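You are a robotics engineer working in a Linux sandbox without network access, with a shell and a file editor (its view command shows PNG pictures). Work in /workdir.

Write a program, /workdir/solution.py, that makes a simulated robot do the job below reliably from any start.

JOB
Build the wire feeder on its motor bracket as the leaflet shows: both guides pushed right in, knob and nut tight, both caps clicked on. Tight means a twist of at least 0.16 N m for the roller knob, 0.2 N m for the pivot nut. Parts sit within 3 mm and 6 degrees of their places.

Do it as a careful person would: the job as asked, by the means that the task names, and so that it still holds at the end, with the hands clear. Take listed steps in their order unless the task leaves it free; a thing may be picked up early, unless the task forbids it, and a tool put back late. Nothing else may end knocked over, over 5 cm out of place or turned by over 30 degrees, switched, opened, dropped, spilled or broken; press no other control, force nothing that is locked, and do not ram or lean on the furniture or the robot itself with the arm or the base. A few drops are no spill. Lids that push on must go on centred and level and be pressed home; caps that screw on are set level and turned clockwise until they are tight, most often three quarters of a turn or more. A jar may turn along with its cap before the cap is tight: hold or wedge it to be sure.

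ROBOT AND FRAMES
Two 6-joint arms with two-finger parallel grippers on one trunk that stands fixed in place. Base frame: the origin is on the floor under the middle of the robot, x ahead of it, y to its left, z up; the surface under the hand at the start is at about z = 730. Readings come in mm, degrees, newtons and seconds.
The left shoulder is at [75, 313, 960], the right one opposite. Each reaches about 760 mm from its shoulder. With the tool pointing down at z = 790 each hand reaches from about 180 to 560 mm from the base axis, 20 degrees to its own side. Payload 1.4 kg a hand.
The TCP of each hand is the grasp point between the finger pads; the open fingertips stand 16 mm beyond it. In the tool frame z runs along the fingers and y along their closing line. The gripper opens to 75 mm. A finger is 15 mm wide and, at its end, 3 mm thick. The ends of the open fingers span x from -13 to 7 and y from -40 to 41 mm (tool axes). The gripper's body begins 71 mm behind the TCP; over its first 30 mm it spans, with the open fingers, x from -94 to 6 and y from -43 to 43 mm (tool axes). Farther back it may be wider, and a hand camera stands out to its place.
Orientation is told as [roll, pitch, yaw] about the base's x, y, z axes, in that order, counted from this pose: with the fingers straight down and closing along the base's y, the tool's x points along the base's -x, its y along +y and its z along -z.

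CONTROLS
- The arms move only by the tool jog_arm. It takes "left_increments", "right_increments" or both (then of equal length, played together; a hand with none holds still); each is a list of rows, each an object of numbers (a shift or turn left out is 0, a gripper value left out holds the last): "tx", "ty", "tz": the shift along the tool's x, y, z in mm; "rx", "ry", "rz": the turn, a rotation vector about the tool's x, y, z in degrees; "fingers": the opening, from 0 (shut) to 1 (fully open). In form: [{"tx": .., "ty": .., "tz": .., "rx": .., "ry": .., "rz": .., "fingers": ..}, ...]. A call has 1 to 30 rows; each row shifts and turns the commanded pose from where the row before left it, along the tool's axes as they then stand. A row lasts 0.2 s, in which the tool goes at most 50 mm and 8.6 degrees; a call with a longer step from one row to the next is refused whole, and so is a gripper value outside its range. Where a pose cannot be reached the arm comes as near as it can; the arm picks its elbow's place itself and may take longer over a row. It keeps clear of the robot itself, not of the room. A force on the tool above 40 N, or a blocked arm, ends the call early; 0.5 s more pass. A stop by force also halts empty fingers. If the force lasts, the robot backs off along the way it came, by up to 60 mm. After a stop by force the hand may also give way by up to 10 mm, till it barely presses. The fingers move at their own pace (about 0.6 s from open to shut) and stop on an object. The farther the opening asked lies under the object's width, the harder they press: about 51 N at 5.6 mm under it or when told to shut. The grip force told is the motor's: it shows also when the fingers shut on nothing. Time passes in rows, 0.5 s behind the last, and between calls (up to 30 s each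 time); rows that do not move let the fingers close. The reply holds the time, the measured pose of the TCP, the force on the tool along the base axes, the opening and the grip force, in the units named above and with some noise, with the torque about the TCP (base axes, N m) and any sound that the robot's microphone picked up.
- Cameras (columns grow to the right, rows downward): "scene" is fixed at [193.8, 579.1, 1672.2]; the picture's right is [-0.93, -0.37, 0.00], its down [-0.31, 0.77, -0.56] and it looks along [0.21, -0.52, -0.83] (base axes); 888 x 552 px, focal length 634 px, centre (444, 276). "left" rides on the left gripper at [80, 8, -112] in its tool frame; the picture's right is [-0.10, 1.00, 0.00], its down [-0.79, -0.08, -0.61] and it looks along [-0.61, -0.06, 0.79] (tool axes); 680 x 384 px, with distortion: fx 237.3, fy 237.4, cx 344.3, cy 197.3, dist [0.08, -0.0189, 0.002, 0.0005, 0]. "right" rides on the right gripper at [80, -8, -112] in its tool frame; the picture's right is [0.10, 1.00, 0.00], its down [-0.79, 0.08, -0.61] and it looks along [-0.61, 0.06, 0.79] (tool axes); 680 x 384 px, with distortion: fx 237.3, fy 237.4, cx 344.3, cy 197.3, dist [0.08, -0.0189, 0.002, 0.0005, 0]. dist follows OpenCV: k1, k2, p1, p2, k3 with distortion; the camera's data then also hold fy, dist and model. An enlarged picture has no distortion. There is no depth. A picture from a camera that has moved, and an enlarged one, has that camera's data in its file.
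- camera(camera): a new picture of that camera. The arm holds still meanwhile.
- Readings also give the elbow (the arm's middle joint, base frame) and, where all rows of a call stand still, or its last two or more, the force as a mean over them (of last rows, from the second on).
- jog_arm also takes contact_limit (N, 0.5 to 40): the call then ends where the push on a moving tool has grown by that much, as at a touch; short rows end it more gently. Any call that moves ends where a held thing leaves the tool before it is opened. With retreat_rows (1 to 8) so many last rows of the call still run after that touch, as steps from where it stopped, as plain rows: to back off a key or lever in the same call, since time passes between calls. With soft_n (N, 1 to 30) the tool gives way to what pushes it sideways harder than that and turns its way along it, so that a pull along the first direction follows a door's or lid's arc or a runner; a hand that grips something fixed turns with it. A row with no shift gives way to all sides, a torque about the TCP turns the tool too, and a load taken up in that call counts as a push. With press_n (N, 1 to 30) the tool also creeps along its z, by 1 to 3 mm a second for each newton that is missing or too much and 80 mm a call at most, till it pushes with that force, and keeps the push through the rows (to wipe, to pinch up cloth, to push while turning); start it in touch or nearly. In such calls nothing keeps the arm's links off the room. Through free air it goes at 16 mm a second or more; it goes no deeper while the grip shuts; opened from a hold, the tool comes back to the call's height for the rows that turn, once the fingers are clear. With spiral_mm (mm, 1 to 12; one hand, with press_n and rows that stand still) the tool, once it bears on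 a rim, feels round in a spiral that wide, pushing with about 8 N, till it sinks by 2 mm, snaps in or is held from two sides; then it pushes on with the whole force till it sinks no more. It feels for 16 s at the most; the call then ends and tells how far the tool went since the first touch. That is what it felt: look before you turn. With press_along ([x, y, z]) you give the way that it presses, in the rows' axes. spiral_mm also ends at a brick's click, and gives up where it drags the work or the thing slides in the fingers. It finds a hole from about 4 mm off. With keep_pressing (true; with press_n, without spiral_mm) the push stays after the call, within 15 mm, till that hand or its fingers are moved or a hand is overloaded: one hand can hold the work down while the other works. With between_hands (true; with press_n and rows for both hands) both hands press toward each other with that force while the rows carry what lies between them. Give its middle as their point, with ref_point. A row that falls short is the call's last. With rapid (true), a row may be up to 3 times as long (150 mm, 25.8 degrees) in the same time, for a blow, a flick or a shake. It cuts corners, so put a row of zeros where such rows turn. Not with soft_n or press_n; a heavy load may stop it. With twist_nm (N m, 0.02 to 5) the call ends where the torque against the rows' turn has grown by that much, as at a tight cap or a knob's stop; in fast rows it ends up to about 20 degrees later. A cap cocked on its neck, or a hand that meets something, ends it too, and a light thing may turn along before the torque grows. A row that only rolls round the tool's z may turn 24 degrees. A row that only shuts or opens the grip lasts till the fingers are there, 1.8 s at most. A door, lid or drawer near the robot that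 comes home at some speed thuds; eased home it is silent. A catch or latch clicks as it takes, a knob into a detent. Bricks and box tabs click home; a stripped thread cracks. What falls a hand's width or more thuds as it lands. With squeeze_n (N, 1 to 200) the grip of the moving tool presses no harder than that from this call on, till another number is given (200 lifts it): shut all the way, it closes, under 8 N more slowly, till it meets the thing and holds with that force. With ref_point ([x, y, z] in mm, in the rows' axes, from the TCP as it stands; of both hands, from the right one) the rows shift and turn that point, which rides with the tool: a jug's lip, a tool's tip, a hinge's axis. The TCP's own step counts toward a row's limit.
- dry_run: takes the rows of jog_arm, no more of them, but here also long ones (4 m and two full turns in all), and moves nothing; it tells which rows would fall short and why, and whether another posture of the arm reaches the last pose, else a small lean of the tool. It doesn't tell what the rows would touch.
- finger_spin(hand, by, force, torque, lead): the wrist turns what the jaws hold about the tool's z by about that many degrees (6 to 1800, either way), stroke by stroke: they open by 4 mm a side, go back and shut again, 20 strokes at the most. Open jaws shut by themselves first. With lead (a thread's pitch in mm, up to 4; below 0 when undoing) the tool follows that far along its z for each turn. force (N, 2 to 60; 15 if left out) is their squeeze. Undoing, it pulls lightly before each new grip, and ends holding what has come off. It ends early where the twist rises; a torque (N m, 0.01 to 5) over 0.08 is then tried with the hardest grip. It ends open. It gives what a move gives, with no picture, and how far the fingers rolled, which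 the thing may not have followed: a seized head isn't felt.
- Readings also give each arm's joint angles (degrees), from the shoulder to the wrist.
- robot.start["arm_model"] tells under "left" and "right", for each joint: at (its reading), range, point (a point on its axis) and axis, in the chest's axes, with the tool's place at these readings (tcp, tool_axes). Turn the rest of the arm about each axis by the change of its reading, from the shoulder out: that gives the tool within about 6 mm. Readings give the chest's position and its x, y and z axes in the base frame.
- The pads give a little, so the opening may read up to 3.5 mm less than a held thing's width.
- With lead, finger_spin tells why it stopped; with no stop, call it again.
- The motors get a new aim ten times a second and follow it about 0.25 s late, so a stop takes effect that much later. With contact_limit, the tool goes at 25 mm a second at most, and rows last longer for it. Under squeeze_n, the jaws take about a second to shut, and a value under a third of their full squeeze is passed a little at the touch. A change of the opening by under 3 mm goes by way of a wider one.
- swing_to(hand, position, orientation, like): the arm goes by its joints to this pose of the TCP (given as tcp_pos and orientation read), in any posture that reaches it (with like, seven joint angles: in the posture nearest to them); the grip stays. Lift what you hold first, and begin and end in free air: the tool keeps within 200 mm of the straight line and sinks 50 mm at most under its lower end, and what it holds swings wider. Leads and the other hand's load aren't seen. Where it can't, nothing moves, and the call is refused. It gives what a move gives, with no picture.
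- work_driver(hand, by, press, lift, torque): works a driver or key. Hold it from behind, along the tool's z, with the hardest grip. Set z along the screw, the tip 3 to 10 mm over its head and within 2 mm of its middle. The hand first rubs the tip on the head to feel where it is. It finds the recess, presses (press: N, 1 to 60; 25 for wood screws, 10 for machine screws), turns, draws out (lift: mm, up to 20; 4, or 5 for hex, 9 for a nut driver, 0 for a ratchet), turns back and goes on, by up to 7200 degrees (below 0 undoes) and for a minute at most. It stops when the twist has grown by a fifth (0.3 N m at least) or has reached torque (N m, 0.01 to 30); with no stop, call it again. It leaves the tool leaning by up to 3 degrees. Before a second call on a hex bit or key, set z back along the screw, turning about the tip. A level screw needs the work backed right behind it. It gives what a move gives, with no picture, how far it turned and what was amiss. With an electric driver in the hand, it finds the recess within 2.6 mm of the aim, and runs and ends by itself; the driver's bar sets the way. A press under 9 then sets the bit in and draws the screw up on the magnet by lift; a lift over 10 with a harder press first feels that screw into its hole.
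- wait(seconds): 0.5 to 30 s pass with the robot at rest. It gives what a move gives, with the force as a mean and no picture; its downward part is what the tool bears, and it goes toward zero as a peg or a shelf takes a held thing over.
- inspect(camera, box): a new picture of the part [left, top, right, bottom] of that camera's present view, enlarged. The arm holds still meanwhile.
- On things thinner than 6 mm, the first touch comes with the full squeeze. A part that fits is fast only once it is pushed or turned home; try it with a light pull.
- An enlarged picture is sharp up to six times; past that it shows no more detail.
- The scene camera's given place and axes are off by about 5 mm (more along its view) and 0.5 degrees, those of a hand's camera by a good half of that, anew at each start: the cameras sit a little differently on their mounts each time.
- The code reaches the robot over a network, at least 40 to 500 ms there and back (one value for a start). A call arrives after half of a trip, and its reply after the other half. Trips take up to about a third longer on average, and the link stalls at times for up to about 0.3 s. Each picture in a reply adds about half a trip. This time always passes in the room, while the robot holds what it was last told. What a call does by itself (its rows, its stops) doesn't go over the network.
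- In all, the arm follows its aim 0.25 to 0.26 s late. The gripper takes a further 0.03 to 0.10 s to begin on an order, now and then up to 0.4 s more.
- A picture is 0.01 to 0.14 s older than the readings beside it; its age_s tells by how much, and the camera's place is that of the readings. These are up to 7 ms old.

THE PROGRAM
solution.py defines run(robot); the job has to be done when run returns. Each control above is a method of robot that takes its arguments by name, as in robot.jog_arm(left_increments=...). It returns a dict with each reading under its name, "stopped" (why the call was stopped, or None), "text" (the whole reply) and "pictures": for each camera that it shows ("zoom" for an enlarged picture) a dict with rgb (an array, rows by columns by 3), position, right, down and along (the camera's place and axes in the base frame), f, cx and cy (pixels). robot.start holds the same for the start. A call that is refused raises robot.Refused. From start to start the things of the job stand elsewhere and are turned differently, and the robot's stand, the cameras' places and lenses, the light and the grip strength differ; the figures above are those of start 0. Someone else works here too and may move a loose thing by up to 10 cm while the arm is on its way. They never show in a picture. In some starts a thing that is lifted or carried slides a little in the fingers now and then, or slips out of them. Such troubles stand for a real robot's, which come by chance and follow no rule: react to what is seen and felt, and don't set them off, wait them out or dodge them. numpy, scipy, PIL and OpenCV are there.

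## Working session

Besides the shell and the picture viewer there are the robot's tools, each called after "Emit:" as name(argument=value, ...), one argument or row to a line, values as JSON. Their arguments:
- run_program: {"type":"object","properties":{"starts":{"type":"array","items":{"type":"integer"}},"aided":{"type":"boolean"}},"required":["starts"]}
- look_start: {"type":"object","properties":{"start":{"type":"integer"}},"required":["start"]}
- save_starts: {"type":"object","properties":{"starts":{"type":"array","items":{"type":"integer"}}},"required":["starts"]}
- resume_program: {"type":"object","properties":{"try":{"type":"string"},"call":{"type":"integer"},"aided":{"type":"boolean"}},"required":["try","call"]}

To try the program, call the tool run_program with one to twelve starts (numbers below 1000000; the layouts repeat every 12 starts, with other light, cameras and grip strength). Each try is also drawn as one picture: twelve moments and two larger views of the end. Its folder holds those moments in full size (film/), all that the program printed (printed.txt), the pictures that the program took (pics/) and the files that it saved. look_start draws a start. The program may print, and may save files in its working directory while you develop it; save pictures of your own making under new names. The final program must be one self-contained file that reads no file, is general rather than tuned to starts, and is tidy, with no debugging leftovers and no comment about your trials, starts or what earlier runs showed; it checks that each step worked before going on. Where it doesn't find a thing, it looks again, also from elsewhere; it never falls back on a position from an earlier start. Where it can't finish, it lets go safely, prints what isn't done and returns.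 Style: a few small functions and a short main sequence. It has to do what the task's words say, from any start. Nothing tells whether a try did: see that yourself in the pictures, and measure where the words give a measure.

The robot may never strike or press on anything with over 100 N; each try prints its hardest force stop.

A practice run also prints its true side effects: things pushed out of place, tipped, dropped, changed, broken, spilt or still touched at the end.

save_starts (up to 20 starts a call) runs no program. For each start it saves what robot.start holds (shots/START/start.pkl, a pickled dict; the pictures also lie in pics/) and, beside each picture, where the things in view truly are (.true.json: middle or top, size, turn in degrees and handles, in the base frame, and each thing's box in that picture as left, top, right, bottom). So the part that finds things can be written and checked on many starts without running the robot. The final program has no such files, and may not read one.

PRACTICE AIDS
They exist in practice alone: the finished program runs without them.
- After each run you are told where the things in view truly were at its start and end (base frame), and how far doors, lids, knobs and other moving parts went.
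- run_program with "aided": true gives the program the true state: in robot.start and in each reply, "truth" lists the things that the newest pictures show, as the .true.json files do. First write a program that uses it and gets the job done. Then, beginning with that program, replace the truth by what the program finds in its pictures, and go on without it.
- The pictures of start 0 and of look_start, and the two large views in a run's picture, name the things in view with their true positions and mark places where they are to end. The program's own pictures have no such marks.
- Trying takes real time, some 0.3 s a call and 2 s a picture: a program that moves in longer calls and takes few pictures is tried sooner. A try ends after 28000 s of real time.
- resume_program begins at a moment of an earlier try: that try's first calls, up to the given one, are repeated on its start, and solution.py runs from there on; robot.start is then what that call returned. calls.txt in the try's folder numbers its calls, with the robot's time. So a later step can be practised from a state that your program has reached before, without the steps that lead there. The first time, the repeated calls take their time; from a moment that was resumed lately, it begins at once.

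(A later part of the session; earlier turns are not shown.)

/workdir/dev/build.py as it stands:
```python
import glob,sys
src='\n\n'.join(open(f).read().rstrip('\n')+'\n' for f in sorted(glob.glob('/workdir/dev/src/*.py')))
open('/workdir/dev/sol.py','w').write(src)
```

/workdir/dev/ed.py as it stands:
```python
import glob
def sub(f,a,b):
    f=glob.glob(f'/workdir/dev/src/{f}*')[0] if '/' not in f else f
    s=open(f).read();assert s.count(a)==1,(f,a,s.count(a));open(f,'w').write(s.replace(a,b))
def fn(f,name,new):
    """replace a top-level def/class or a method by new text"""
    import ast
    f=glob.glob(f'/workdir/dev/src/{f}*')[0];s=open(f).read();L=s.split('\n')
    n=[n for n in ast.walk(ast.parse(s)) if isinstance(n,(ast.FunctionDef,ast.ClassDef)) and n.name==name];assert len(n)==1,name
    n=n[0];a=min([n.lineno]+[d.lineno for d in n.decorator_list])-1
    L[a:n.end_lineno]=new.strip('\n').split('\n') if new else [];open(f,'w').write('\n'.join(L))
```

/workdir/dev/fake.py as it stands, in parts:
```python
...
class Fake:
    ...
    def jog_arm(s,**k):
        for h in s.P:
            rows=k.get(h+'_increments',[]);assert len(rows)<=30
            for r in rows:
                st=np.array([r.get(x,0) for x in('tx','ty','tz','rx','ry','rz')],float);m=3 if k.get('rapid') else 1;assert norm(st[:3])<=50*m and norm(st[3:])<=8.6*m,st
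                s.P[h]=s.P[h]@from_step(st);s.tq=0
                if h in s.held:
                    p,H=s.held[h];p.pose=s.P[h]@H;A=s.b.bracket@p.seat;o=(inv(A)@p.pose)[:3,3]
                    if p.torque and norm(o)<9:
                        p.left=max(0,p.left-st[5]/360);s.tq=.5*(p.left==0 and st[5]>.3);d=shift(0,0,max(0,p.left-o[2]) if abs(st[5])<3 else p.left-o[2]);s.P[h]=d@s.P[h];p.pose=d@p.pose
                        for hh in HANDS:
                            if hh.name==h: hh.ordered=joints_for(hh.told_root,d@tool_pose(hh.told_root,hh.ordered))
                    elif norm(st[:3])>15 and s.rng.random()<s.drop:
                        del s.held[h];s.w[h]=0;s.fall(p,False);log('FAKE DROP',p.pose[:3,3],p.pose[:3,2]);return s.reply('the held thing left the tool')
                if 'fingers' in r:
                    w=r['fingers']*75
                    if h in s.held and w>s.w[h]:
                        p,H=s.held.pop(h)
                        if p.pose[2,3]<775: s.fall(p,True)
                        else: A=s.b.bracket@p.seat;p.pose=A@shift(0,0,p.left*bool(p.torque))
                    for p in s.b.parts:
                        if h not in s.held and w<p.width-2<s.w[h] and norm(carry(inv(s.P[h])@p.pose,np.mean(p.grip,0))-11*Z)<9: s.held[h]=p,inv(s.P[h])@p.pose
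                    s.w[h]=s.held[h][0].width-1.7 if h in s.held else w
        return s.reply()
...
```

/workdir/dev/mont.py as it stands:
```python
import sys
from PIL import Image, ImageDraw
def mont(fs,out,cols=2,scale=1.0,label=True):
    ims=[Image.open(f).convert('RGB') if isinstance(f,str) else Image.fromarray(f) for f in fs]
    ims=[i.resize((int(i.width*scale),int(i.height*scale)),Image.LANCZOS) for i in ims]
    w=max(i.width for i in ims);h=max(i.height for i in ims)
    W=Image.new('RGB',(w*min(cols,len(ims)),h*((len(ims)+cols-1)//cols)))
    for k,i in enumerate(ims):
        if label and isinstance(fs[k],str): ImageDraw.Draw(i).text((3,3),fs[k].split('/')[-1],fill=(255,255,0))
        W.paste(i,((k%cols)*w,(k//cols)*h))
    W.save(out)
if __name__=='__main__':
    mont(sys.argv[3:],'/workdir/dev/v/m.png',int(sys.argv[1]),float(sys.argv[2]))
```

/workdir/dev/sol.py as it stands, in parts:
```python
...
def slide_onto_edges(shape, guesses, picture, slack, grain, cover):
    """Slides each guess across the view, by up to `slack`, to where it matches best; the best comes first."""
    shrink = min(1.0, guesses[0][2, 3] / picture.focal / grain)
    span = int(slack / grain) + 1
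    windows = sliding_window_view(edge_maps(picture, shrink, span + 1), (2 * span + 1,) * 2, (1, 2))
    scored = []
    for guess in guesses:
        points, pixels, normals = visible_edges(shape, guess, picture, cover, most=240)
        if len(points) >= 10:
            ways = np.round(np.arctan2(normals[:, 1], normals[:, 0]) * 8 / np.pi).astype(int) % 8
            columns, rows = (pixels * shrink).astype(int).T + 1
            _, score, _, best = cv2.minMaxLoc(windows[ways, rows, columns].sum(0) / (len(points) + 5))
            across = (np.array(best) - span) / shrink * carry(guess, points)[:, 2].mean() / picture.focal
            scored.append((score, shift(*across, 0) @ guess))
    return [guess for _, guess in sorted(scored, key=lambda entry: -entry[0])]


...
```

```bash
cd /workdir/dev && sed -i 's/s.tq=.5\*/s.tq=1.2*/' fake.py && python3 build.py && cat main1.py && cp main1.py ../solution.py && (timeout 550 python3 fake.py 9; ./lg /tmp/fk | grep -v 'tighten\|seated\|stroke\|loose\|plan' | tail -40)
```

```text
import sys; sys.path.insert(0,'/workdir/dev')
from dbg import *
run=guarded(sol.run)
[347] CHECKPOINT pressure arm t 0 cpu 36.28
[387] CHECKPOINT pressure arm t 0 cpu 41.95
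[389] CHECKPOINT pivot nut t 0 cpu 42.53
[418] CHECKPOINT pivot nut t 0 cpu 46.41
[529] CHECKPOINT pivot nut t 0 cpu 48.77
[531] CHECKPOINT pressure bearing t 0 cpu 49.40
[568] CHECKPOINT pressure bearing t 0 cpu 56.41
[570] CHECKPOINT bearing cap t 0 cpu 57.12
[599] press 6
[600] press 9
[601] press 12
[602] press 15
[603] press 18
[604] press 21
[605] press 24
[606] press 27
[607] ^^^^^^^^^^^^^^^^
  File "/workdir/dev/sol.py", line 1449, in press
    return hand.heard_snap or off_seat(bench, hand, part, goal, True)[1] < 0.8
                              ~~~~~~~~^^^^^^^^^^^^^^^^^^^^^^^^^^^^^^^
  File "/workdir/dev/sol.py", line 1407, in off_seat
    see_bracket(bench, hand, part.shape.at(hand.pose @ hand.held))
    ~~~~~~~~~~~^^^^^^^^^^^^^^^^^^^^^^^^^^^^^^^^^^^^^^^^^^^^^^^^^^^
  File "/workdir/dev/sol.py", line 950, in see_bracket
    fit = best_fit(bench.assembly(), guesses, picture, slack, (9, 9, 9, 3, 3, 3), cover, grain=1 + slack / 40)
  File "/workdir/dev/dbg.py", line 34, in best_fit
    T,q=orig(shape,guesses,picture,slack,doubt,cover,*a,**k)
        ~~~~^^^^^^^^^^^^^^^^^^^^^^^^^^^^^^^^^^^^^^^^^^^^^^^^
  File "/workdir/dev/sol.py", line 509, in best_fit
    starts = slide_onto_edges(shape, to_camera @ guesses, picture, slack, grain, cover)[:tries]
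             ~~~~~~~~~~~~~~~~^^^^^^^^^^^^^^^^^^^^^^^^^^^^^^^^^^^^^^^^^^^^^^^^^^^^^^^^^^
  File "/workdir/dev/sol.py", line 492, in slide_onto_edges
    windows = sliding_window_view(edge_maps(picture, shrink, span + 1), (2 * span + 1,) * 2, (1, 2))
                                  ~~~~~~~~~^^^^^^^^^^^^^^^^^^^^^^^^^^^
  File "/workdir/dev/sol.py", line 477, in edge_maps
    small = cv2.resize(picture.rgb, None, fx=shrink, fy=shrink, interpolation=cv2.INTER_AREA)
cv2.error: OpenCV(4.12.0) /io/opencv/modules/imgproc/src/resize.cpp:4211: error: (-215:Assertion failed) inv_scale_x > 0 in function 'resize'


[607] END t 0 cpu 62.09
```

```bash
cd /workdir/dev && python3 - <<'E'
from ed import *
sub('35_',"shrink = min(1.0, guesses[0][2, 3] / picture.focal / grain)","shrink = float(np.clip(guesses[0][2, 3] / picture.focal / grain, 0.05, 1))")
E
python3 build.py
```

```text
(no output)
```

Emit:
run_program(
  starts=[1,3,6,9],
)

```text
start 1: the program ran to its end; ended at 1569 s after 944 calls; force stops 0; side effects: none; picture: runs/034_start1/film.png
truly, at the start (base frame, mm): feed motor bracket middle [463.0, -117.0, 781.0], turned -87.0 degrees; drive roller middle [236.0, -65.0, 736.0], turned -176.0 degrees; inlet guide middle [487.0, 124.0, 746.0], turned -164.0 degrees; outlet guide middle [456.0, -394.0, 746.0], turned 127.0 degrees; pressure arm middle [366.0, 235.0, 754.0], turned -159.0 degrees; pressure bearing middle [295.0, -183.0, 734.0], turned -86.0 degrees; tension lever middle [285.0, -379.0, 738.0], turned 5.0 degrees; roller knob middle [303.0, -70.0, 738.0], turned 81.0 degrees; pivot nut middle [493.0, 12.0, 737.0], turned -4.0 degrees; bearing cap middle [257.0, -464.0, 736.0], turned -141.0 degrees; lever cap middle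 [369.0, -481.0, 736.0], turned -7.0 degrees; roller parts board middle [403.0, 154.0, 742.0], turned -103.0 degrees; lever parts board middle [423.0, -324.0, 742.0], turned -96.0 degrees
truly, at the end (base frame, mm): feed motor bracket middle [461.0, -116.0, 781.0], turned -89.0 degrees; drive roller middle [424.0, -116.0, 808.0], turned -121.0 degrees; inlet guide middle [440.0, -67.0, 807.0], turned 91.0 degrees; outlet guide middle [441.0, -165.0, 807.0], turned -90.0 degrees; pressure arm middle [466.0, -117.0, 810.0], turned -89.0 degrees; pressure bearing middle [454.0, -116.0, 807.0], turned -153.0 degrees; tension lever middle [464.0, -148.0, 818.0], turned -73.0 degrees; roller knob middle [425.0, -116.0, 823.0], turned 106.0 degrees; pivot nut middle [476.0, -71.0, 817.0], turned 10.0 degrees; bearing cap middle [454.0, -116.0, 819.0], turned -110.0 degrees; lever cap middle [415.0, -163.0, 831.0], turned 56.0 degrees; lever parts board middle [423.0, -324.0, 742.0], turned -96.0 degrees; castor wheel middle [375.0, -651.0, 746.0], turned to -0.1 degrees (shut 0.0, open 360.0); castor fork middle [383.0, -670.0, 750.0], turned to -1.6 degrees (shut 0.0, open 360.0); castor bag middle [383.0, -678.0, 751.0]; locking peg middle [272.0, -714.0, 747.0], turned -90.0 degrees
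truly, parts that move: castor wheel turns from 0 (shut) to 360 (open) degrees: -0.1 at the start, -0.1 to -0.1 on the way, -0.1 at the end; castor fork turns from 0 (shut) to 360 (open) degrees: -1.6 at the start, -1.6 to -1.5 on the way, -1.6 at the end; castor fork turns from 0 (shut) to 360 (open) degrees: -1.5 at the start, -1.5 to -1.5 on the way, -1.5 at the end; castor fork turns from 0 (shut) to 360 (open) degrees: -1.6 at the start, -1.6 to -1.6 on the way, -1.6 at the end
The wire feeder is built.

start 3: the program ran to its end; ended at 1065 s after 897 calls; force stops 0; side effects: none; picture: runs/034_start3/film.png
truly, at the start (base frame, mm): feed motor bracket middle [415.0, -29.0, 781.0], turned 42.0 degrees; drive roller middle [242.0, 78.0, 736.0], turned -37.0 degrees; inlet guide middle [560.0, 261.0, 736.0], turned 112.0 degrees; outlet guide middle [449.0, -187.0, 746.0], turned 99.0 degrees; pressure arm middle [340.0, 337.0, 744.0], turned 3.0 degrees; pressure bearing middle [239.0, -50.0, 734.0], turned 109.0 degrees; tension lever middle [281.0, -234.0, 742.0], turned 143.0 degrees; roller knob middle [263.0, 225.0, 738.0], turned 164.0 degrees; pivot nut middle [542.0, 119.0, 737.0], turned 112.0 degrees; bearing cap middle [272.0, -321.0, 736.0], turned 140.0 degrees; lever cap middle [393.0, -374.0, 736.0], turned -60.0 degrees; roller parts board middle [410.0, 230.0, 742.0], turned -90.0 degrees; lever parts board middle [410.0, -250.0, 742.0], turned -90.0 degrees; wire feeder leaflet middle [707.0, 38.0, 863.0], turned -90.0 degrees
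truly, at the end (base frame, mm): feed motor bracket middle [414.0, -29.0, 781.0], turned 40.0 degrees; drive roller middle [437.0, -56.0, 808.0], turned -95.0 degrees; inlet guide middle [390.0, -76.0, 807.0], turned -140.0 degrees; outlet guide middle [465.0, -12.0, 807.0], turned 40.0 degrees; pressure arm middle [412.0, -23.0, 810.0], turned 41.0 degrees; pressure bearing middle [419.0, -33.0, 807.0], turned -84.0 degrees; tension lever middle [446.0, 6.0, 820.0], turned 41.0 degrees; roller knob middle [437.0, -56.0, 823.0], turned -72.0 degrees; pivot nut middle [369.0, -45.0, 817.0], turned 86.0 degrees; lever cap middle [480.0, -33.0, 831.0], turned 17.0 degrees; locking peg middle [272.0, -614.0, 747.0], turned -90.0 degrees; castor wheel middle [376.0, -550.0, 746.0], turned to -0.1 degrees (shut 0.0, open 360.0); castor bag middle [383.0, -578.0, 751.0]; castor fork middle [383.0, -570.0, 750.0], turned to -1.6 degrees (shut 0.0, open 360.0); base castor middle [386.0, -589.0, 755.0], turned 174.0 degrees; locking peg middle [272.0, -668.0, 747.0], turned -90.0 degrees
truly, parts that move: castor wheel turns from 0 (shut) to 360 (open) degrees: -0.1 at the start, -0.1 to -0.1 on the way, -0.1 at the end; castor fork turns from 0 (shut) to 360 (open) degrees: -1.6 at the start, -1.6 to -1.5 on the way, -1.6 at the end
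The wire feeder is built.

start 6: the program ran to its end; ended at 1270 s after 886 calls; force stops 0; side effects: none; picture: runs/034_start6/film.png
truly, at the start (base frame, mm): feed motor bracket middle [422.0, -55.0, 781.0], turned -45.0 degrees; drive roller middle [542.0, 298.0, 736.0], turned 126.0 degrees; inlet guide middle [515.0, 224.0, 746.0], turned 109.0 degrees; outlet guide middle [422.0, -286.0, 746.0], turned 177.0 degrees; pressure arm middle [318.0, 245.0, 744.0], turned -128.0 degrees; pressure bearing middle [537.0, -262.0, 744.0], turned -88.0 degrees; tension lever middle [563.0, -206.0, 738.0], turned 80.0 degrees; roller knob middle [374.0, 107.0, 748.0], turned -13.0 degrees; pivot nut middle [549.0, 168.0, 747.0], turned -165.0 degrees; bearing cap middle [299.0, -346.0, 736.0], turned 138.0 degrees; lever cap middle [485.0, -461.0, 736.0], turned -177.0 degrees; roller parts board middle [466.0, 166.0, 742.0], turned -89.0 degrees; locking peg middle [322.0, -664.0, 747.0], turned -90.0 degrees; castor wheel middle [425.0, -601.0, 746.0], turned to -0.1 degrees (shut 0.0, open 360.0); castor bag middle [433.0, -628.0, 751.0]; castor fork middle [433.0, -620.0, 750.0], turned to -1.6 degrees (shut 0.0, open 360.0)
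truly, at the end (base frame, mm): feed motor bracket middle [422.0, -55.0, 781.0], turned -46.0 degrees; drive roller middle [396.0, -80.0, 808.0], turned 96.0 degrees; inlet guide middle [374.0, -33.0, 807.0], turned 134.0 degrees; outlet guide middle [441.0, -104.0, 807.0], turned -46.0 degrees; pressure arm middle [427.0, -52.0, 810.0], turned -46.0 degrees; pressure bearing middle [418.0, -59.0, 807.0], turned 29.0 degrees; tension lever middle [563.0, -206.0, 738.0], turned 80.0 degrees; roller knob middle [396.0, -80.0, 823.0], turned -14.0 degrees; pivot nut middle [402.0, -11.0, 817.0], turned 160.0 degrees; bearing cap middle [417.0, -59.0, 819.0], turned -144.0 degrees; lever cap middle [485.0, -461.0, 736.0], turned -177.0 degrees; locking peg middle [322.0, -664.0, 747.0], turned -90.0 degrees; castor wheel middle [425.0, -601.0, 746.0], turned to -0.1 degrees (shut 0.0, open 360.0); castor fork middle [433.0, -620.0, 750.0], turned to -1.6 degrees (shut 0.0, open 360.0); castor bag middle [433.0, -628.0, 751.0]; lever parts board middle [460.0, -300.0, 742.0], turned -90.0 degrees
truly, parts that move: castor wheel turns from 0 (shut) to 360 (open) degrees: -0.1 at the start, -0.1 to -0.1 on the way, -0.1 at the end; castor fork turns from 0 (shut) to 360 (open) degrees: -1.6 at the start, -1.6 to -1.5 on the way, -1.6 at the end
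Not done: tension lever, lever cap.

start 9: the program ran to its end; ended at 1117 s after 890 calls; force stops 0; side effects: none; picture: runs/034_start9/film.png
truly, at the start (base frame, mm): feed motor bracket middle [410.0, -110.0, 781.0], turned -90.0 degrees; drive roller middle [261.0, 226.0, 736.0], turned -21.0 degrees; inlet guide middle [563.0, 148.0, 736.0], turned 121.0 degrees; outlet guide middle [426.0, -305.0, 746.0], turned 62.0 degrees; pressure arm middle [245.0, 9.0, 744.0], turned -73.0 degrees; pressure bearing middle [571.0, -161.0, 734.0], turned -62.0 degrees; tension lever middle [455.0, -227.0, 738.0], turned 84.0 degrees; roller knob middle [336.0, 11.0, 738.0], turned 64.0 degrees; pivot nut middle [564.0, -17.0, 737.0], turned -21.0 degrees; bearing cap middle [271.0, -328.0, 736.0], turned 139.0 degrees; lever cap middle [412.0, -391.0, 746.0], turned 115.0 degrees; roller parts board middle [410.0, 130.0, 742.0], turned -90.0 degrees; lever parts board middle [472.0, -360.0, 742.0], turned -91.0 degrees; wire feeder leaflet middle [740.0, -138.0, 863.0], turned -89.0 degrees
truly, at the end (base frame, mm): feed motor bracket middle [416.0, -115.0, 781.0], turned -94.0 degrees; drive roller middle [380.0, -113.0, 808.0], turned 97.0 degrees; inlet guide middle [399.0, -65.0, 807.0], turned 86.0 degrees; outlet guide middle [392.0, -163.0, 807.0], turned -94.0 degrees; pressure arm middle [421.0, -117.0, 810.0], turned -94.0 degrees; pressure bearing middle [410.0, -115.0, 807.0], turned -33.0 degrees; tension lever middle [418.0, -163.0, 820.0], turned -95.0 degrees; roller knob middle [380.0, -113.0, 823.0], turned 43.0 degrees; pivot nut middle [435.0, -72.0, 817.0], turned -22.0 degrees; bearing cap middle [409.0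, -115.0, 819.0], turned 151.0 degrees; lever cap middle [366.0, -159.0, 831.0], turned 164.0 degrees; castor wheel middle [375.0, -651.0, 746.0], turned to -0.1 degrees (shut 0.0, open 360.0); lever parts board middle [472.0, -360.0, 742.0], turned -91.0 degrees; castor fork middle [383.0, -670.0, 750.0], turned to -1.6 degrees (shut 0.0, open 360.0); castor bag middle [383.0, -678.0, 751.0]; locking peg middle [272.0, -714.0, 747.0], turned -90.0 degrees
truly, parts that move: castor wheel turns from 0 (shut) to 360 (open) degrees: -0.1 at the start, -0.1 to -0.1 on the way, -0.1 at the end; castor fork turns from 0 (shut) to 360 (open) degrees: -1.6 at the start, -1.6 to -1.5 on the way, -1.6 at the end
The wire feeder is built.
```

```bash
cd /workdir/dev && ./lg ../runs/034_start1 | grep -v 'tighten\|stroke' | cut -c1-150 | awk '/seated roller knob|seated pivot nut/{c++; if(c%4)next} {print}'
```

```text
[0] CHECKPOINT  t 0 cpu 0.44
[3] spot [ 463.53 -117.03  725.85] 0.78
[3] CHECKPOINT  t 4.60 cpu 1.24
[30] CHECKPOINT  t 68.90 cpu 5.79
[70] CHECKPOINT inlet guide t 129.60 cpu 25.27
[70] plan inlet guide 5.41 direct 5.41 here 2.63 0 spin 180 tilt 67.50 4
[73] loose inlet guide [475.65 123.59 744.47] [-0.95 -0.27  0.12] moved [-0.07  5.73  1.38] 0.81
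[73] plan inlet guide 1.52 direct 1.52 here -1.01 0 spin 180 tilt 67.50 4
[120] CHECKPOINT inlet guide t 191.20 cpu 29.18
[122] seated inlet guide [-0.53 -0.01  0.42 -0.08 -0.48  0.  ] 0.79
[122] CHECKPOINT outlet guide t 191.20 cpu 29.50
[122] plan outlet guide 5.71 direct 5.71 here 2.33 1 spin 180 tilt 67.50 5
[127] loose outlet guide [ 450.16 -387.47  743.93] [-0.61  0.79  0.07] moved [-4.03  1.99  2.11] 0.63
[127] plan outlet guide 1.80 direct 1.80 here -0.59 1 spin 180 tilt 67.50 5
[213] CHECKPOINT outlet guide t 302.40 cpu 36.61
[215] seated outlet guide [1.5  0.41 2.95 0.05 1.   0.  ] 0.54
[220] seated outlet guide [ 0.21  0.49  3.26 -0.04  0.67 -0.  ] 0.56
[236] CHECKPOINT outlet guide t 332.80 cpu 38.03
[238] seated outlet guide [-0.39 -0.51  0.15  0.21 -0.48  0.  ] 0.59
[238] CHECKPOINT drive roller t 332.80 cpu 38.33
[238] plan drive roller 5.06 direct 5.06 here 3.72 1 spin 0 tilt 7.50 3
[242] loose drive roller [234.55 -64.6  732.22] [0.   0.01 1.  ] moved [0.02 1.34 5.03] 0.72
[242] plan drive roller 1.30 direct 1.30 here -0.05 1 spin 0 tilt 7.50 3
[276] CHECKPOINT drive roller t 387.00 cpu 42.08
[278] seated drive roller [-0.47 -0.11 -0.06  0.09  0.2  -0.  ] 0.81
[278] CHECKPOINT roller knob t 387.00 cpu 42.40
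[278] plan roller knob 3.12 direct 3.12 here 2.03 1 spin 15 tilt 0.00 2
[281] loose roller knob [302.76 -68.99 733.2 ] [ 0.05 -0.02  1.  ] moved [3.13 4.03 2.03] 0.59
[281] plan roller knob -0.40 direct -0.40 here -1.28 1 spin 105 tilt 0.00 2
[307] CHECKPOINT roller knob t 432.20 cpu 45.36
[336] seated roller knob [ 0.2   0.32  4.99  0.43 -0.16  0.  ] 0.65
[383] seated roller knob [ 0.25  0.36  2.5   0.44 -0.3  -0.  ] 0.66
[433] CHECKPOINT roller knob t 681.50 cpu 48.10
[435] CHECKPOINT pressure arm t 681.50 cpu 48.52
[435] plan pressure arm 12.89 direct 12.89 here 3.06 0 spin 165 tilt 15.00 4
[439] loose pressure arm [408.12 243.89 737.08] [ 0.02 -0.01  1.  ] moved [-1.96 -2.72  2.22] 0.59
[439] plan pressure arm 8.96 direct 8.96 here 0.15 0 spin 165 tilt 15.00 4
[476] CHECKPOINT pressure arm t 741.40 cpu 54.97
[478] seated pressure arm [0.18 0.25 0.39 0.17 0.24 0.07] 0.60
[478] CHECKPOINT pivot nut t 741.40 cpu 55.54
[478] plan pivot nut 5.92 direct 5.92 here 3.80 1 spin 315 tilt -22.50 2
[482] loose pivot nut [497.24  14.98 731.59] [-0.01 -0.    1.  ] moved [6.85 9.11 0.92] 0.79
[482] plan pivot nut 1.85 direct 1.85 here 0.16 1 spin 180 tilt -22.50 2
[507] CHECKPOINT pivot nut t 793.70 cpu 59.17
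[509] seated pivot nut [ 1.01  0.31  4.69  0.4  -0.3  -0.  ] 0.85
[547] seated pivot nut [ 0.1   0.12  3.93  0.36 -0.15 -0.  ] 0.81
[590] seated pivot nut [ 0.12  0.13  1.41  0.37 -0.23 -0.  ] 0.79
[677] CHECKPOINT pivot nut t 1092.70 cpu 64.93
[679] CHECKPOINT pressure bearing t 1092.70 cpu 65.59
[679] plan pressure bearing 7.29 direct 7.29 here 4.28 1 spin 15 tilt 0.00 5
[682] loose pressure bearing [ 295.1 -182.   729.9] [ 0. -0.  1.] moved [-0.27  1.41  2.9 ] 0.77
[682] plan pressure bearing 3.90 direct 3.90 here 0.89 1 spin 105 tilt 0.00 5
[728] CHECKPOINT pressure bearing t 1159.90 cpu 74.94
[730] seated pressure bearing [-0.02  0.2  -0.11 -0.16 -0.   -0.  ] 0.90
[730] CHECKPOINT bearing cap t 1159.90 cpu 75.66
[730] plan bearing cap 5.03 direct 5.03 here 2.99 1 spin 270 tilt 0.00 3
[733] loose bearing cap [ 253.44 -464.49  731.3 ] [0.02 0.02 1.  ] moved [-6.54 -0.79 -0.07] 0.88
[733] plan bearing cap 1.77 direct 1.77 here -0.26 1 spin 240 tilt 0.00 3
[759] press 6
[760] press 9
[761] SAID ['heard: snap']
[761] press 12
[764] CHECKPOINT bearing cap t 1209.60 cpu 80.86
[766] seated bearing cap [ 0.08 -0.28  0.19  0.    0.14  0.  ] 0.86
[766] CHECKPOINT tension lever t 1209.60 cpu 81.51
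[766] plan tension lever 28.65 direct inf here 7.57 1 spin 210 tilt -7.50 5
[769] loose tension lever [ 264.68 -241.12  741.26] [0.98 0.08 0.19] moved [-26.47 189.29  11.28] 0.74
[769] plan tension lever inf direct inf here inf 0 spin 0 tilt -180.00 0
[769] TROUBLE neither hand can take the tension lever as it lies
[769] CHECKPOINT tension lever t 1221.80 cpu 88.63
[773] plan tension lever 31.03 direct inf here 10.44 1 spin 210 tilt -7.50 5
[776] loose tension lever [ 263.61 -240.43  745.97] [0.76 0.03 0.65] moved [-24.68 191.1   15.46] 0.67
[776] plan tension lever inf direct inf here inf 0 spin 0 tilt -180.00 0
[776] TROUBLE neither hand can take the tension lever as it lies
[776] CHECKPOINT tension lever t 1244.30 cpu 97.82
[780] plan tension lever inf direct inf here inf 0 spin 0 tilt -180.00 0
[780] TROUBLE neither hand can take the tension lever as it lies
[780] CHECKPOINT tension lever t 1253.10 cpu 100.22
[784] plan tension lever 28.31 direct inf here 7.72 1 spin 210 tilt -7.50 5
[787] loose tension lever [ 272.01 -239.41  750.6 ] [-1.   -0.08 -0.03] moved [-14.42 191.92  18.55] 0.56
[787] plan tension lever inf direct inf here inf 0 spin 0 tilt -180.00 0
[787] TROUBLE neither hand can take the tension lever as it lies
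[787] CHECKPOINT tension lever t 1271.90 cpu 109.19
[791] plan tension lever inf direct inf here inf 0 spin 0 tilt -180.00 0
[791] TROUBLE neither hand can take the tension lever as it lies
[791] CHECKPOINT tension lever t 1280.80 cpu 111.88
[795] plan tension lever 30.22 direct inf here 9.63 1 spin 210 tilt -7.50 5
[798] loose tension lever [ 270.95 -240.01  749.28] [-1.   -0.09 -0.03] moved [-14.92 191.89  16.99] 0.52
[798] plan tension lever inf direct inf here inf 0 spin 0 tilt -180.00 0
[798] TROUBLE neither hand can take the tension lever as it lies
[798] CHECKPOINT tension lever t 1300.40 cpu 120.69
[802] plan tension lever 30.76 direct inf here 10.18 1 spin 210 tilt -7.50 5
[805] loose tension lever [ 263.94 -240.53  745.26] [0.98 0.08 0.2 ] moved [-24.87 191.    15.77] 0.69
[805] plan tension lever inf direct inf here inf 0 spin 0 tilt -180.00 0
[805] TROUBLE neither hand can take the tension lever as it lies
[805] CHECKPOINT tension lever t 1322.40 cpu 129.41
[809] plan tension lever 12.71 direct 12.71 here 10.65 1 spin 330 tilt 7.50 5
[812] loose tension lever [ 287.64 -427.96  727.04] [ 0.3  -0.12  0.95] moved [-3.88  3.   -2.28] 0.49
[812] plan tension lever 27.56 direct inf here 6.57 1 spin 210 tilt -7.50 5
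[815] loose tension lever [ 282.33 -430.99  731.41] [ 0.35 -0.05  0.93] moved [-5.31 -3.03  4.37] 0.53
[815] plan tension lever inf direct inf here inf 0 spin 0 tilt -180.00 0
[815] TROUBLE neither hand can take the tension lever as it lies
[815] CHECKPOINT tension lever t 1354.70 cpu 141.32
[819] plan tension lever 30.78 direct inf here 10.20 1 spin 210 tilt -7.50 5
[822] loose tension lever [ 282.11 -431.07  731.3 ] [ 0.34 -0.06  0.94] moved [-3.92 -0.66 -0.81] 0.53
[822] plan tension lever 27.79 direct inf here 7.21 1 spin 210 tilt -7.50 5
[832] stopover [ 265.97 -245.    730.53] [-0.02 -0.06  1.  ] 20.59 19.75
[837] CHECKPOINT tension lever t 1403.10 cpu 151.81
[842] plan tension lever 6.18 direct 6.18 here 3.81 1 spin 345 tilt 0.00 5
[845] loose tension lever [365.85 -78.41 748.66] [-0.56  0.23  0.79] moved [ 95.37 163.99  20.92] 0.63
[845] plan tension lever inf direct inf here inf 0 spin 0 tilt -180.00 0
[845] TROUBLE neither hand can take the tension lever as it lies
[845] CHECKPOINT tension lever t 1421.70 cpu 157.21
[849] plan tension lever 5.70 direct 5.70 here 2.74 1 spin 0 tilt 0.00 5
[852] loose tension lever [ 270.55 -240.    725.  ] [-0.14 -0.02  0.99] moved [  1.34   2.53 -12.55] 0.65
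[852] plan tension lever 4.30 direct 4.30 here 2.25 1 spin 0 tilt 0.00 5
[896] CHECKPOINT tension lever t 1496.30 cpu 170.21
[898] seated tension lever [ 1.42  0.8   0.82 -0.17  0.27 -6.06] 0.42
[898] CHECKPOINT lever cap t 1496.30 cpu 171.04
[898] plan lever cap 4.72 direct 4.72 here 2.95 1 spin 30 tilt 0.00 3
[901] loose lever cap [ 368.13 -482.8   730.58] [0.01 0.01 1.  ] moved [-3.88 -2.91  0.38] 0.81
[901] plan lever cap 0.91 direct 0.91 here -0.86 1 spin 345 tilt 0.00 3
[927] press 6
[928] press 9
[929] press 12
[930] SAID ['heard: snap']
[930] press 15
[933] CHECKPOINT lever cap t 1549.50 cpu 177.27
[935] seated lever cap [ 0.63  0.16  1.46  0.   -0.02  0.  ] 0.86
[935] CHECKPOINT inlet guide t 1549.50 cpu 178.21
[939] seated inlet guide [ 0.02  0.06 -0.19  0.25  0.01 -0.  ] 0.74
[939] CHECKPOINT outlet guide t 1557.00 cpu 179.29
[943] seated outlet guide [ 0.17 -0.37  0.36  0.22  0.72  0.  ] 0.70
[944] The wire feeder is built.
[944] END t 1568.40 cpu 180.25
```

```bash
cd /workdir/dev && ./lg ../runs/034_start6 | grep -v 'tighten\|stroke' | cut -c1-150 | awk '/CHECKPOINT tension/{f=1} f||/TROUBLE/{print}' | head -50
```

```text
[495] TROUBLE stopped in row 9 (left hand): the held thing left the tool; the commanded pose is now the measured one
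[774] CHECKPOINT tension lever t 1072.60 cpu 95.31
[774] plan tension lever inf direct inf here inf 0 spin 0 tilt -180.00 0
[774] TROUBLE neither hand can take the tension lever as it lies
[774] CHECKPOINT tension lever t 1072.60 cpu 95.96
[778] plan tension lever inf direct inf here inf 0 spin 0 tilt -180.00 0
[778] TROUBLE neither hand can take the tension lever as it lies
[778] CHECKPOINT tension lever t 1079.30 cpu 98.71
[782] plan tension lever inf direct inf here inf 0 spin 0 tilt -180.00 0
[782] TROUBLE neither hand can take the tension lever as it lies
[782] CHECKPOINT tension lever t 1084.90 cpu 101.52
[786] plan tension lever inf direct inf here inf 0 spin 0 tilt -180.00 0
[786] TROUBLE neither hand can take the tension lever as it lies
[786] CHECKPOINT tension lever t 1090.60 cpu 104.11
[790] plan tension lever inf direct inf here inf 0 spin 0 tilt -180.00 0
[790] TROUBLE neither hand can take the tension lever as it lies
[790] CHECKPOINT tension lever t 1096.00 cpu 106.75
[794] plan tension lever inf direct inf here inf 0 spin 0 tilt -180.00 0
[794] TROUBLE neither hand can take the tension lever as it lies
[794] CHECKPOINT tension lever t 1101.50 cpu 109.45
[798] plan tension lever inf direct inf here inf 0 spin 0 tilt -180.00 0
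[798] TROUBLE neither hand can take the tension lever as it lies
[798] CHECKPOINT tension lever t 1107.00 cpu 112.06
[802] plan tension lever 35.77 direct inf here 10.10 1 spin 210 tilt -30.00 5
[805] loose tension lever [ 608.26 -218.93  731.3 ] [0.19 0.9  0.38] moved [-12.92  -2.37   2.16] 0.59
[805] plan tension lever inf direct inf here inf 0 spin 0 tilt -180.00 0
[805] TROUBLE neither hand can take the tension lever as it lies
[805] CHECKPOINT tension lever t 1122.80 cpu 119.78
[809] plan tension lever inf direct inf here inf 0 spin 0 tilt -180.00 0
[809] TROUBLE neither hand can take the tension lever as it lies
[809] CHECKPOINT tension lever t 1129.90 cpu 122.35
[813] plan tension lever inf direct inf here inf 0 spin 0 tilt -180.00 0
[813] TROUBLE neither hand can take the tension lever as it lies
[813] CHECKPOINT tension lever t 1135.30 cpu 125.18
[817] plan tension lever inf direct inf here inf 0 spin 0 tilt -180.00 0
[817] TROUBLE neither hand can take the tension lever as it lies
[817] CHECKPOINT tension lever t 1141.00 cpu 127.84
[821] plan tension lever inf direct inf here inf 0 spin 0 tilt -180.00 0
[821] TROUBLE neither hand can take the tension lever as it lies
[821] CHECKPOINT tension lever t 1146.60 cpu 130.42
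[825] plan tension lever inf direct inf here inf 0 spin 0 tilt -180.00 0
[825] TROUBLE neither hand can take the tension lever as it lies
[825] CHECKPOINT tension lever t 1151.90 cpu 133.07
[829] plan tension lever inf direct inf here inf 0 spin 0 tilt -180.00 0
[829] TROUBLE neither hand can take the tension lever as it lies
[829] CHECKPOINT tension lever t 1157.40 cpu 135.72
[833] plan tension lever inf direct inf here inf 0 spin 0 tilt -180.00 0
[833] TROUBLE neither hand can take the tension lever as it lies
[833] CHECKPOINT tension lever t 1162.90 cpu 138.51
[837] plan tension lever inf direct inf here inf 0 spin 0 tilt -180.00 0
```

```bash
cd /workdir/dev && ls ../runs/034_start1/fit | awk '/jpg/' | sed 's/.jpg//' | awk '$1>765 && $1<855' | tr '\n' ' '; R=../runs/034_start1/fit; Q=../runs/034_start6/fit; python3 mont.py 2 1 $R/0769.jpg $R/0773.jpg $R/0815.jpg $R/0845.jpg $Q/0778.jpg $Q/0805.jpg
```

```text
0766 0769 0773 0776 0780 0784 0787 0791 0795 0798 0802 0805 0809 0812 0815 0819 0822 0824 0832 0842 0845 0849 0852 0854 
```

View /workdir/dev/v/m.png

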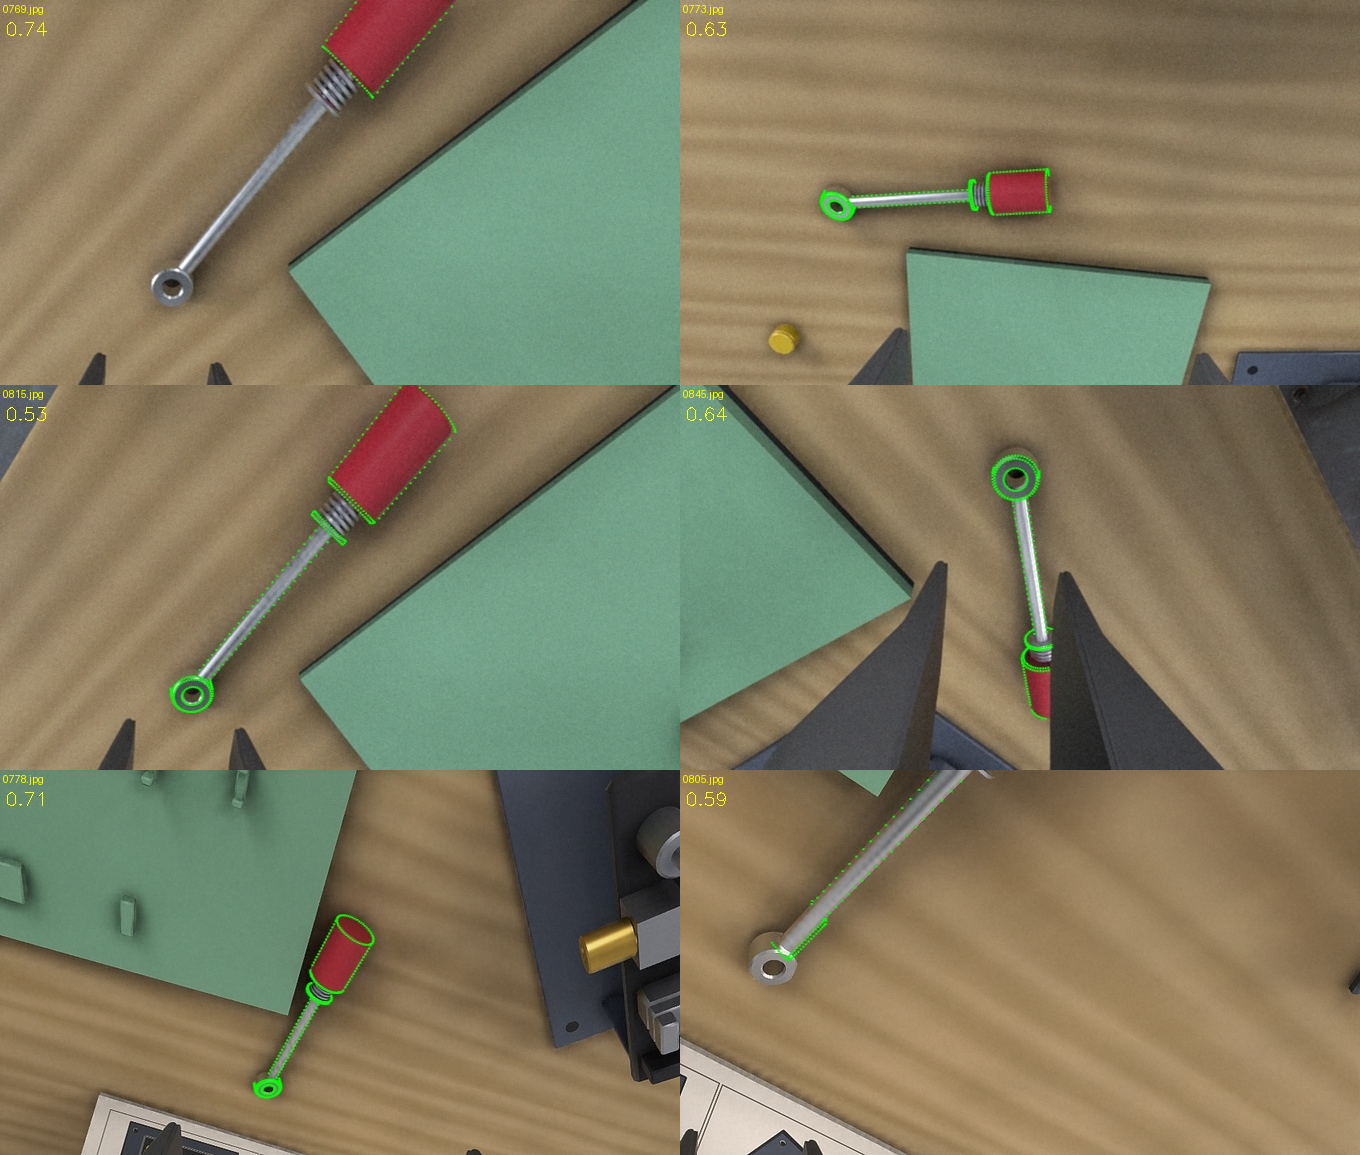

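```bash
cd /workdir/dev && awk -F'[][]' '$2>852 && $2<900' ../runs/034_start1/o.txt | grep -v 'bracket\|swing' | cut -c1-160; awk -F'[][]' '$2>898' ../runs/034_start1/o.txt | grep 'swing tension' | cut -c1-160 | tail -4; ls ../runs/034_start1/fit | awk '/jpg/' | sed 's/.jpg//' | awk '$1>852 && $1<900' | tr '\n' ' '; awk -F'[][]' '$2>480 && $2<520' ../runs/034_start6/o.txt | grep -v 'bracket\|swing' | cut -c1-160
```

```text
[854] near [-0.18  2.04  1.34] 0.59
[856] at grip [ 0.51 -0.42 -4.45 -0.01  0.3  -0.19]
[857] at grip [ 0.75 -0.79 -4.43  0.    0.32  0.01]
[858] at grip [ 0.5  -0.63 -4.32 -0.1   0.41 -0.1 ]
[859] at grip [ 0.4  -0.44 -4.24 -0.01  0.51 -0.11]
[860] closed 13.80 59.00
[862] held tension lever [-1.32 -3.62 23.16] [ 0.71 -3.62 -0.18  0.05 -0.38 -0.11] 0.35
[863] held tension lever [-0.6   0.07 21.33] [  0.     0.07   1.65  -0.8    4.85 -19.17] 0.64
[863] seat cost 1.40
[866] held tension lever [ 0.59  0.   19.8 ] [-1.3  -0.07  1.43  0.22  2.22 -0.16] 0.68
[866] off [-1.2   0.09] 23.01 [-0.11  2.33  0.48] [-0.7, 0.9, 1.8]
[869] held tension lever [ 0.45  0.02 19.77] [ 0.14  0.02  0.05  0.17 -1.12 -0.31] 0.71
[869] off [-0.9  -0.54] 16.84 [ 1.   -0.96 -0.32] [4.1, 0.8, -1.0]
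[872] held tension lever [ 0.33  0.05 19.93] [ 0.13  0.03 -0.14  0.16 -0.21 -0.3 ] 0.70
[872] off [-1.04 -2.54] 12.40 [-0.02  0.52 -0.72] [-1.7, -1.1, 1.8]
[875] held tension lever [ 0.18  0.1  20.12] [ 0.17  0.05 -0.18  0.15 -0.23 -0.16] 0.69
[875] off [-0.76 -2.37] 12.13 [ 0.12  0.1  -0.65] [3.1, 0.1, 7.5]
[878] held tension lever [ 1.22  0.08 18.75] [-1.15 -0.    1.27  0.21  1.92  0.17] 0.68
[878] off [-2.07 -2.75] 13.48 [-0.81  1.78 -0.17] [0.2, -2.1, 7.6]
[881] held tension lever [ 1.12  0.08 18.88] [ 0.11 -0.01 -0.11  0.16 -0.58  0.03] 0.71
[881] off [-1.73 -2.27] 13.36 [ 0.14 -0.23 -0.17] [3.3, 1.2, 2.8]
[884] held tension lever [ 0.83  0.1  19.26] [ 0.33  0.02 -0.35 -0.01 -0.46  0.05] 0.75
[884] off [ 0.65 -0.63] 12.99 [ 0.17 -0.57 -0.03] [-3.6, -3.4, 2.8]
[887] held tension lever [ 0.57  0.16 19.31] [ 0.26  0.05 -0.02  0.08 -1.15 -0.61] 0.64
[887] off [2.09 1.37] -0.61 [ 0.48 -0.87 -0.85] [-3.2, -2.9, -0.5]
[890] held tension lever [ 1.32  0.11 19.2 ] [-0.76 -0.05  0.05 -0.03  3.48  0.26] 0.70
[890] off [0.87 0.45] -2.37 [-1.1   3.08 -0.04] [-4.1, -1.6, -0.3]
[893] held tension lever [-0.1   0.19 19.86] [ 1.51  0.07 -0.46  0.02 -5.52 -0.35] 0.69
[893] off [3.75 1.64] -2.44 [ 2.17 -5.64 -0.4 ] [5.5, 3.4, 0.1]
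[896] CHECKPOINT tension lever t 1496.30 cpu 170.21
[898] seated tension lever [ 1.42  0.8   0.82 -0.17  0.27 -6.06] 0.42
[898] CHECKPOINT lever cap t 1496.30 cpu 171.04
[898] plan lever cap 4.72 direct 4.72 here 2.95 1 spin 30 tilt 0.00 3
[925] swing tension lever [-0.13  1.07  0.62 -0.01  0.03  4.39] 0.19
[934] swing tension lever [0.09 0.98 0.62 0.01 0.   4.7 ] 0.16
[938] swing tension lever [-1.65 -0.21 -1.06  0.01  0.02  2.8 ] 0.20
[942] swing tension lever [ 0.02  0.61 -0.07 -0.    0.1  -2.63] 0.22
0854 0862 0863 0865 0866 0868 0869 0871 0872 0874 0875 0877 0878 0880 0881 0883 0884 0886 0887 0889 0890 0892 0893 0897 0898 [482] CHECKPOINT pressure arm t 655.60 cpu 68.12
[484] seated pressure arm [ 0.1   0.23 -0.09  0.31  0.05  0.04] 0.65
[484] CHECKPOINT pivot nut t 655.60 cpu 68.84
[484] plan pivot nut 5.11 direct 5.11 here 3.47 0 spin 240 tilt -22.50 2
[487] loose pivot nut [555.05 166.83 736.18] [-0.  0.  1.] moved [-1.74 -4.28  3.66] 0.75
[487] plan pivot nut 1.22 direct 1.22 here -0.43 0 spin 150 tilt -22.50 2
[489] near [-0.34 -1.28 -0.41] 0.81
[491] at grip [ 0.01 -0.2   0.66  0.15 -0.07  0.03]
[492] closed 23.50 58.90
[494] held pivot nut [ 5.55 -0.1  17.12] [-2.52 -0.1   1.12  0.    1.29 -0.  ] 0.79
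[494] seat cost 2.09
[495] SAID ['heard: thud', 'stopped in row 9 (left hand): the held thing left the tool; the commanded pose is now the measured one']
[495] TROUBLE stopped in row 9 (left hand): the held thing left the tool; the commanded pose is now the measured one
[495] CHECKPOINT pivot nut t 673.10 cpu 70.80
[502] blob [560.11 176.71 744.  ] [('pivot nut', 0.76), ('lever cap', 0.04)]
[502] plan pivot nut 6.19 direct 6.19 here 4.22 0 spin 255 tilt 15.00 4
[506] loose pivot nut [554.91 177.49 736.48] [ 0.01 -0.01  1.  ] moved [-4.18  1.04  0.55] 0.75
[506] plan pivot nut 2.05 direct 2.05 here 0.01 0 spin 135 tilt 15.00 1
[508] near [-0.57 -0.12 -0.56] 0.85
[510] at grip [-0.4   0.58  1.16  0.01  0.13 -0.06]
[511] at grip [-0.59  2.05  1.42 -0.47 -0.07 -0.18]
[512] at grip [ 1.93 -2.98 -1.64  0.51  0.13  0.33]
[513] at grip [ 0.13 -1.06 -2.34  0.11  0.13 -0.06]
[514] closed 23.80 59.10
[516] held pivot nut [-1.95 -0.11 21.44] [ 0.14 -0.11  0.89 -0.03 -0.11  0.  ] 0.90
[516] seat cost 13.98
[519] held pivot nut [-1.96 -0.14 21.41] [ 0.02 -0.03  0.03 -0.1  -0.06  0.  ] 0.92
[519] off [0.4 0.3] 19.93 [ 0.19 -0.21 -0.13] [-1.3, 0.6, 1.9]
```

```bash
cd /workdir/dev && R=../runs/034_start1/fit; python3 mont.py 2 1 $R/0854.jpg $R/0863.jpg $R/0872.jpg $R/0887.jpg $R/0893.jpg $R/0898.jpg
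```

```text
(no output)
```

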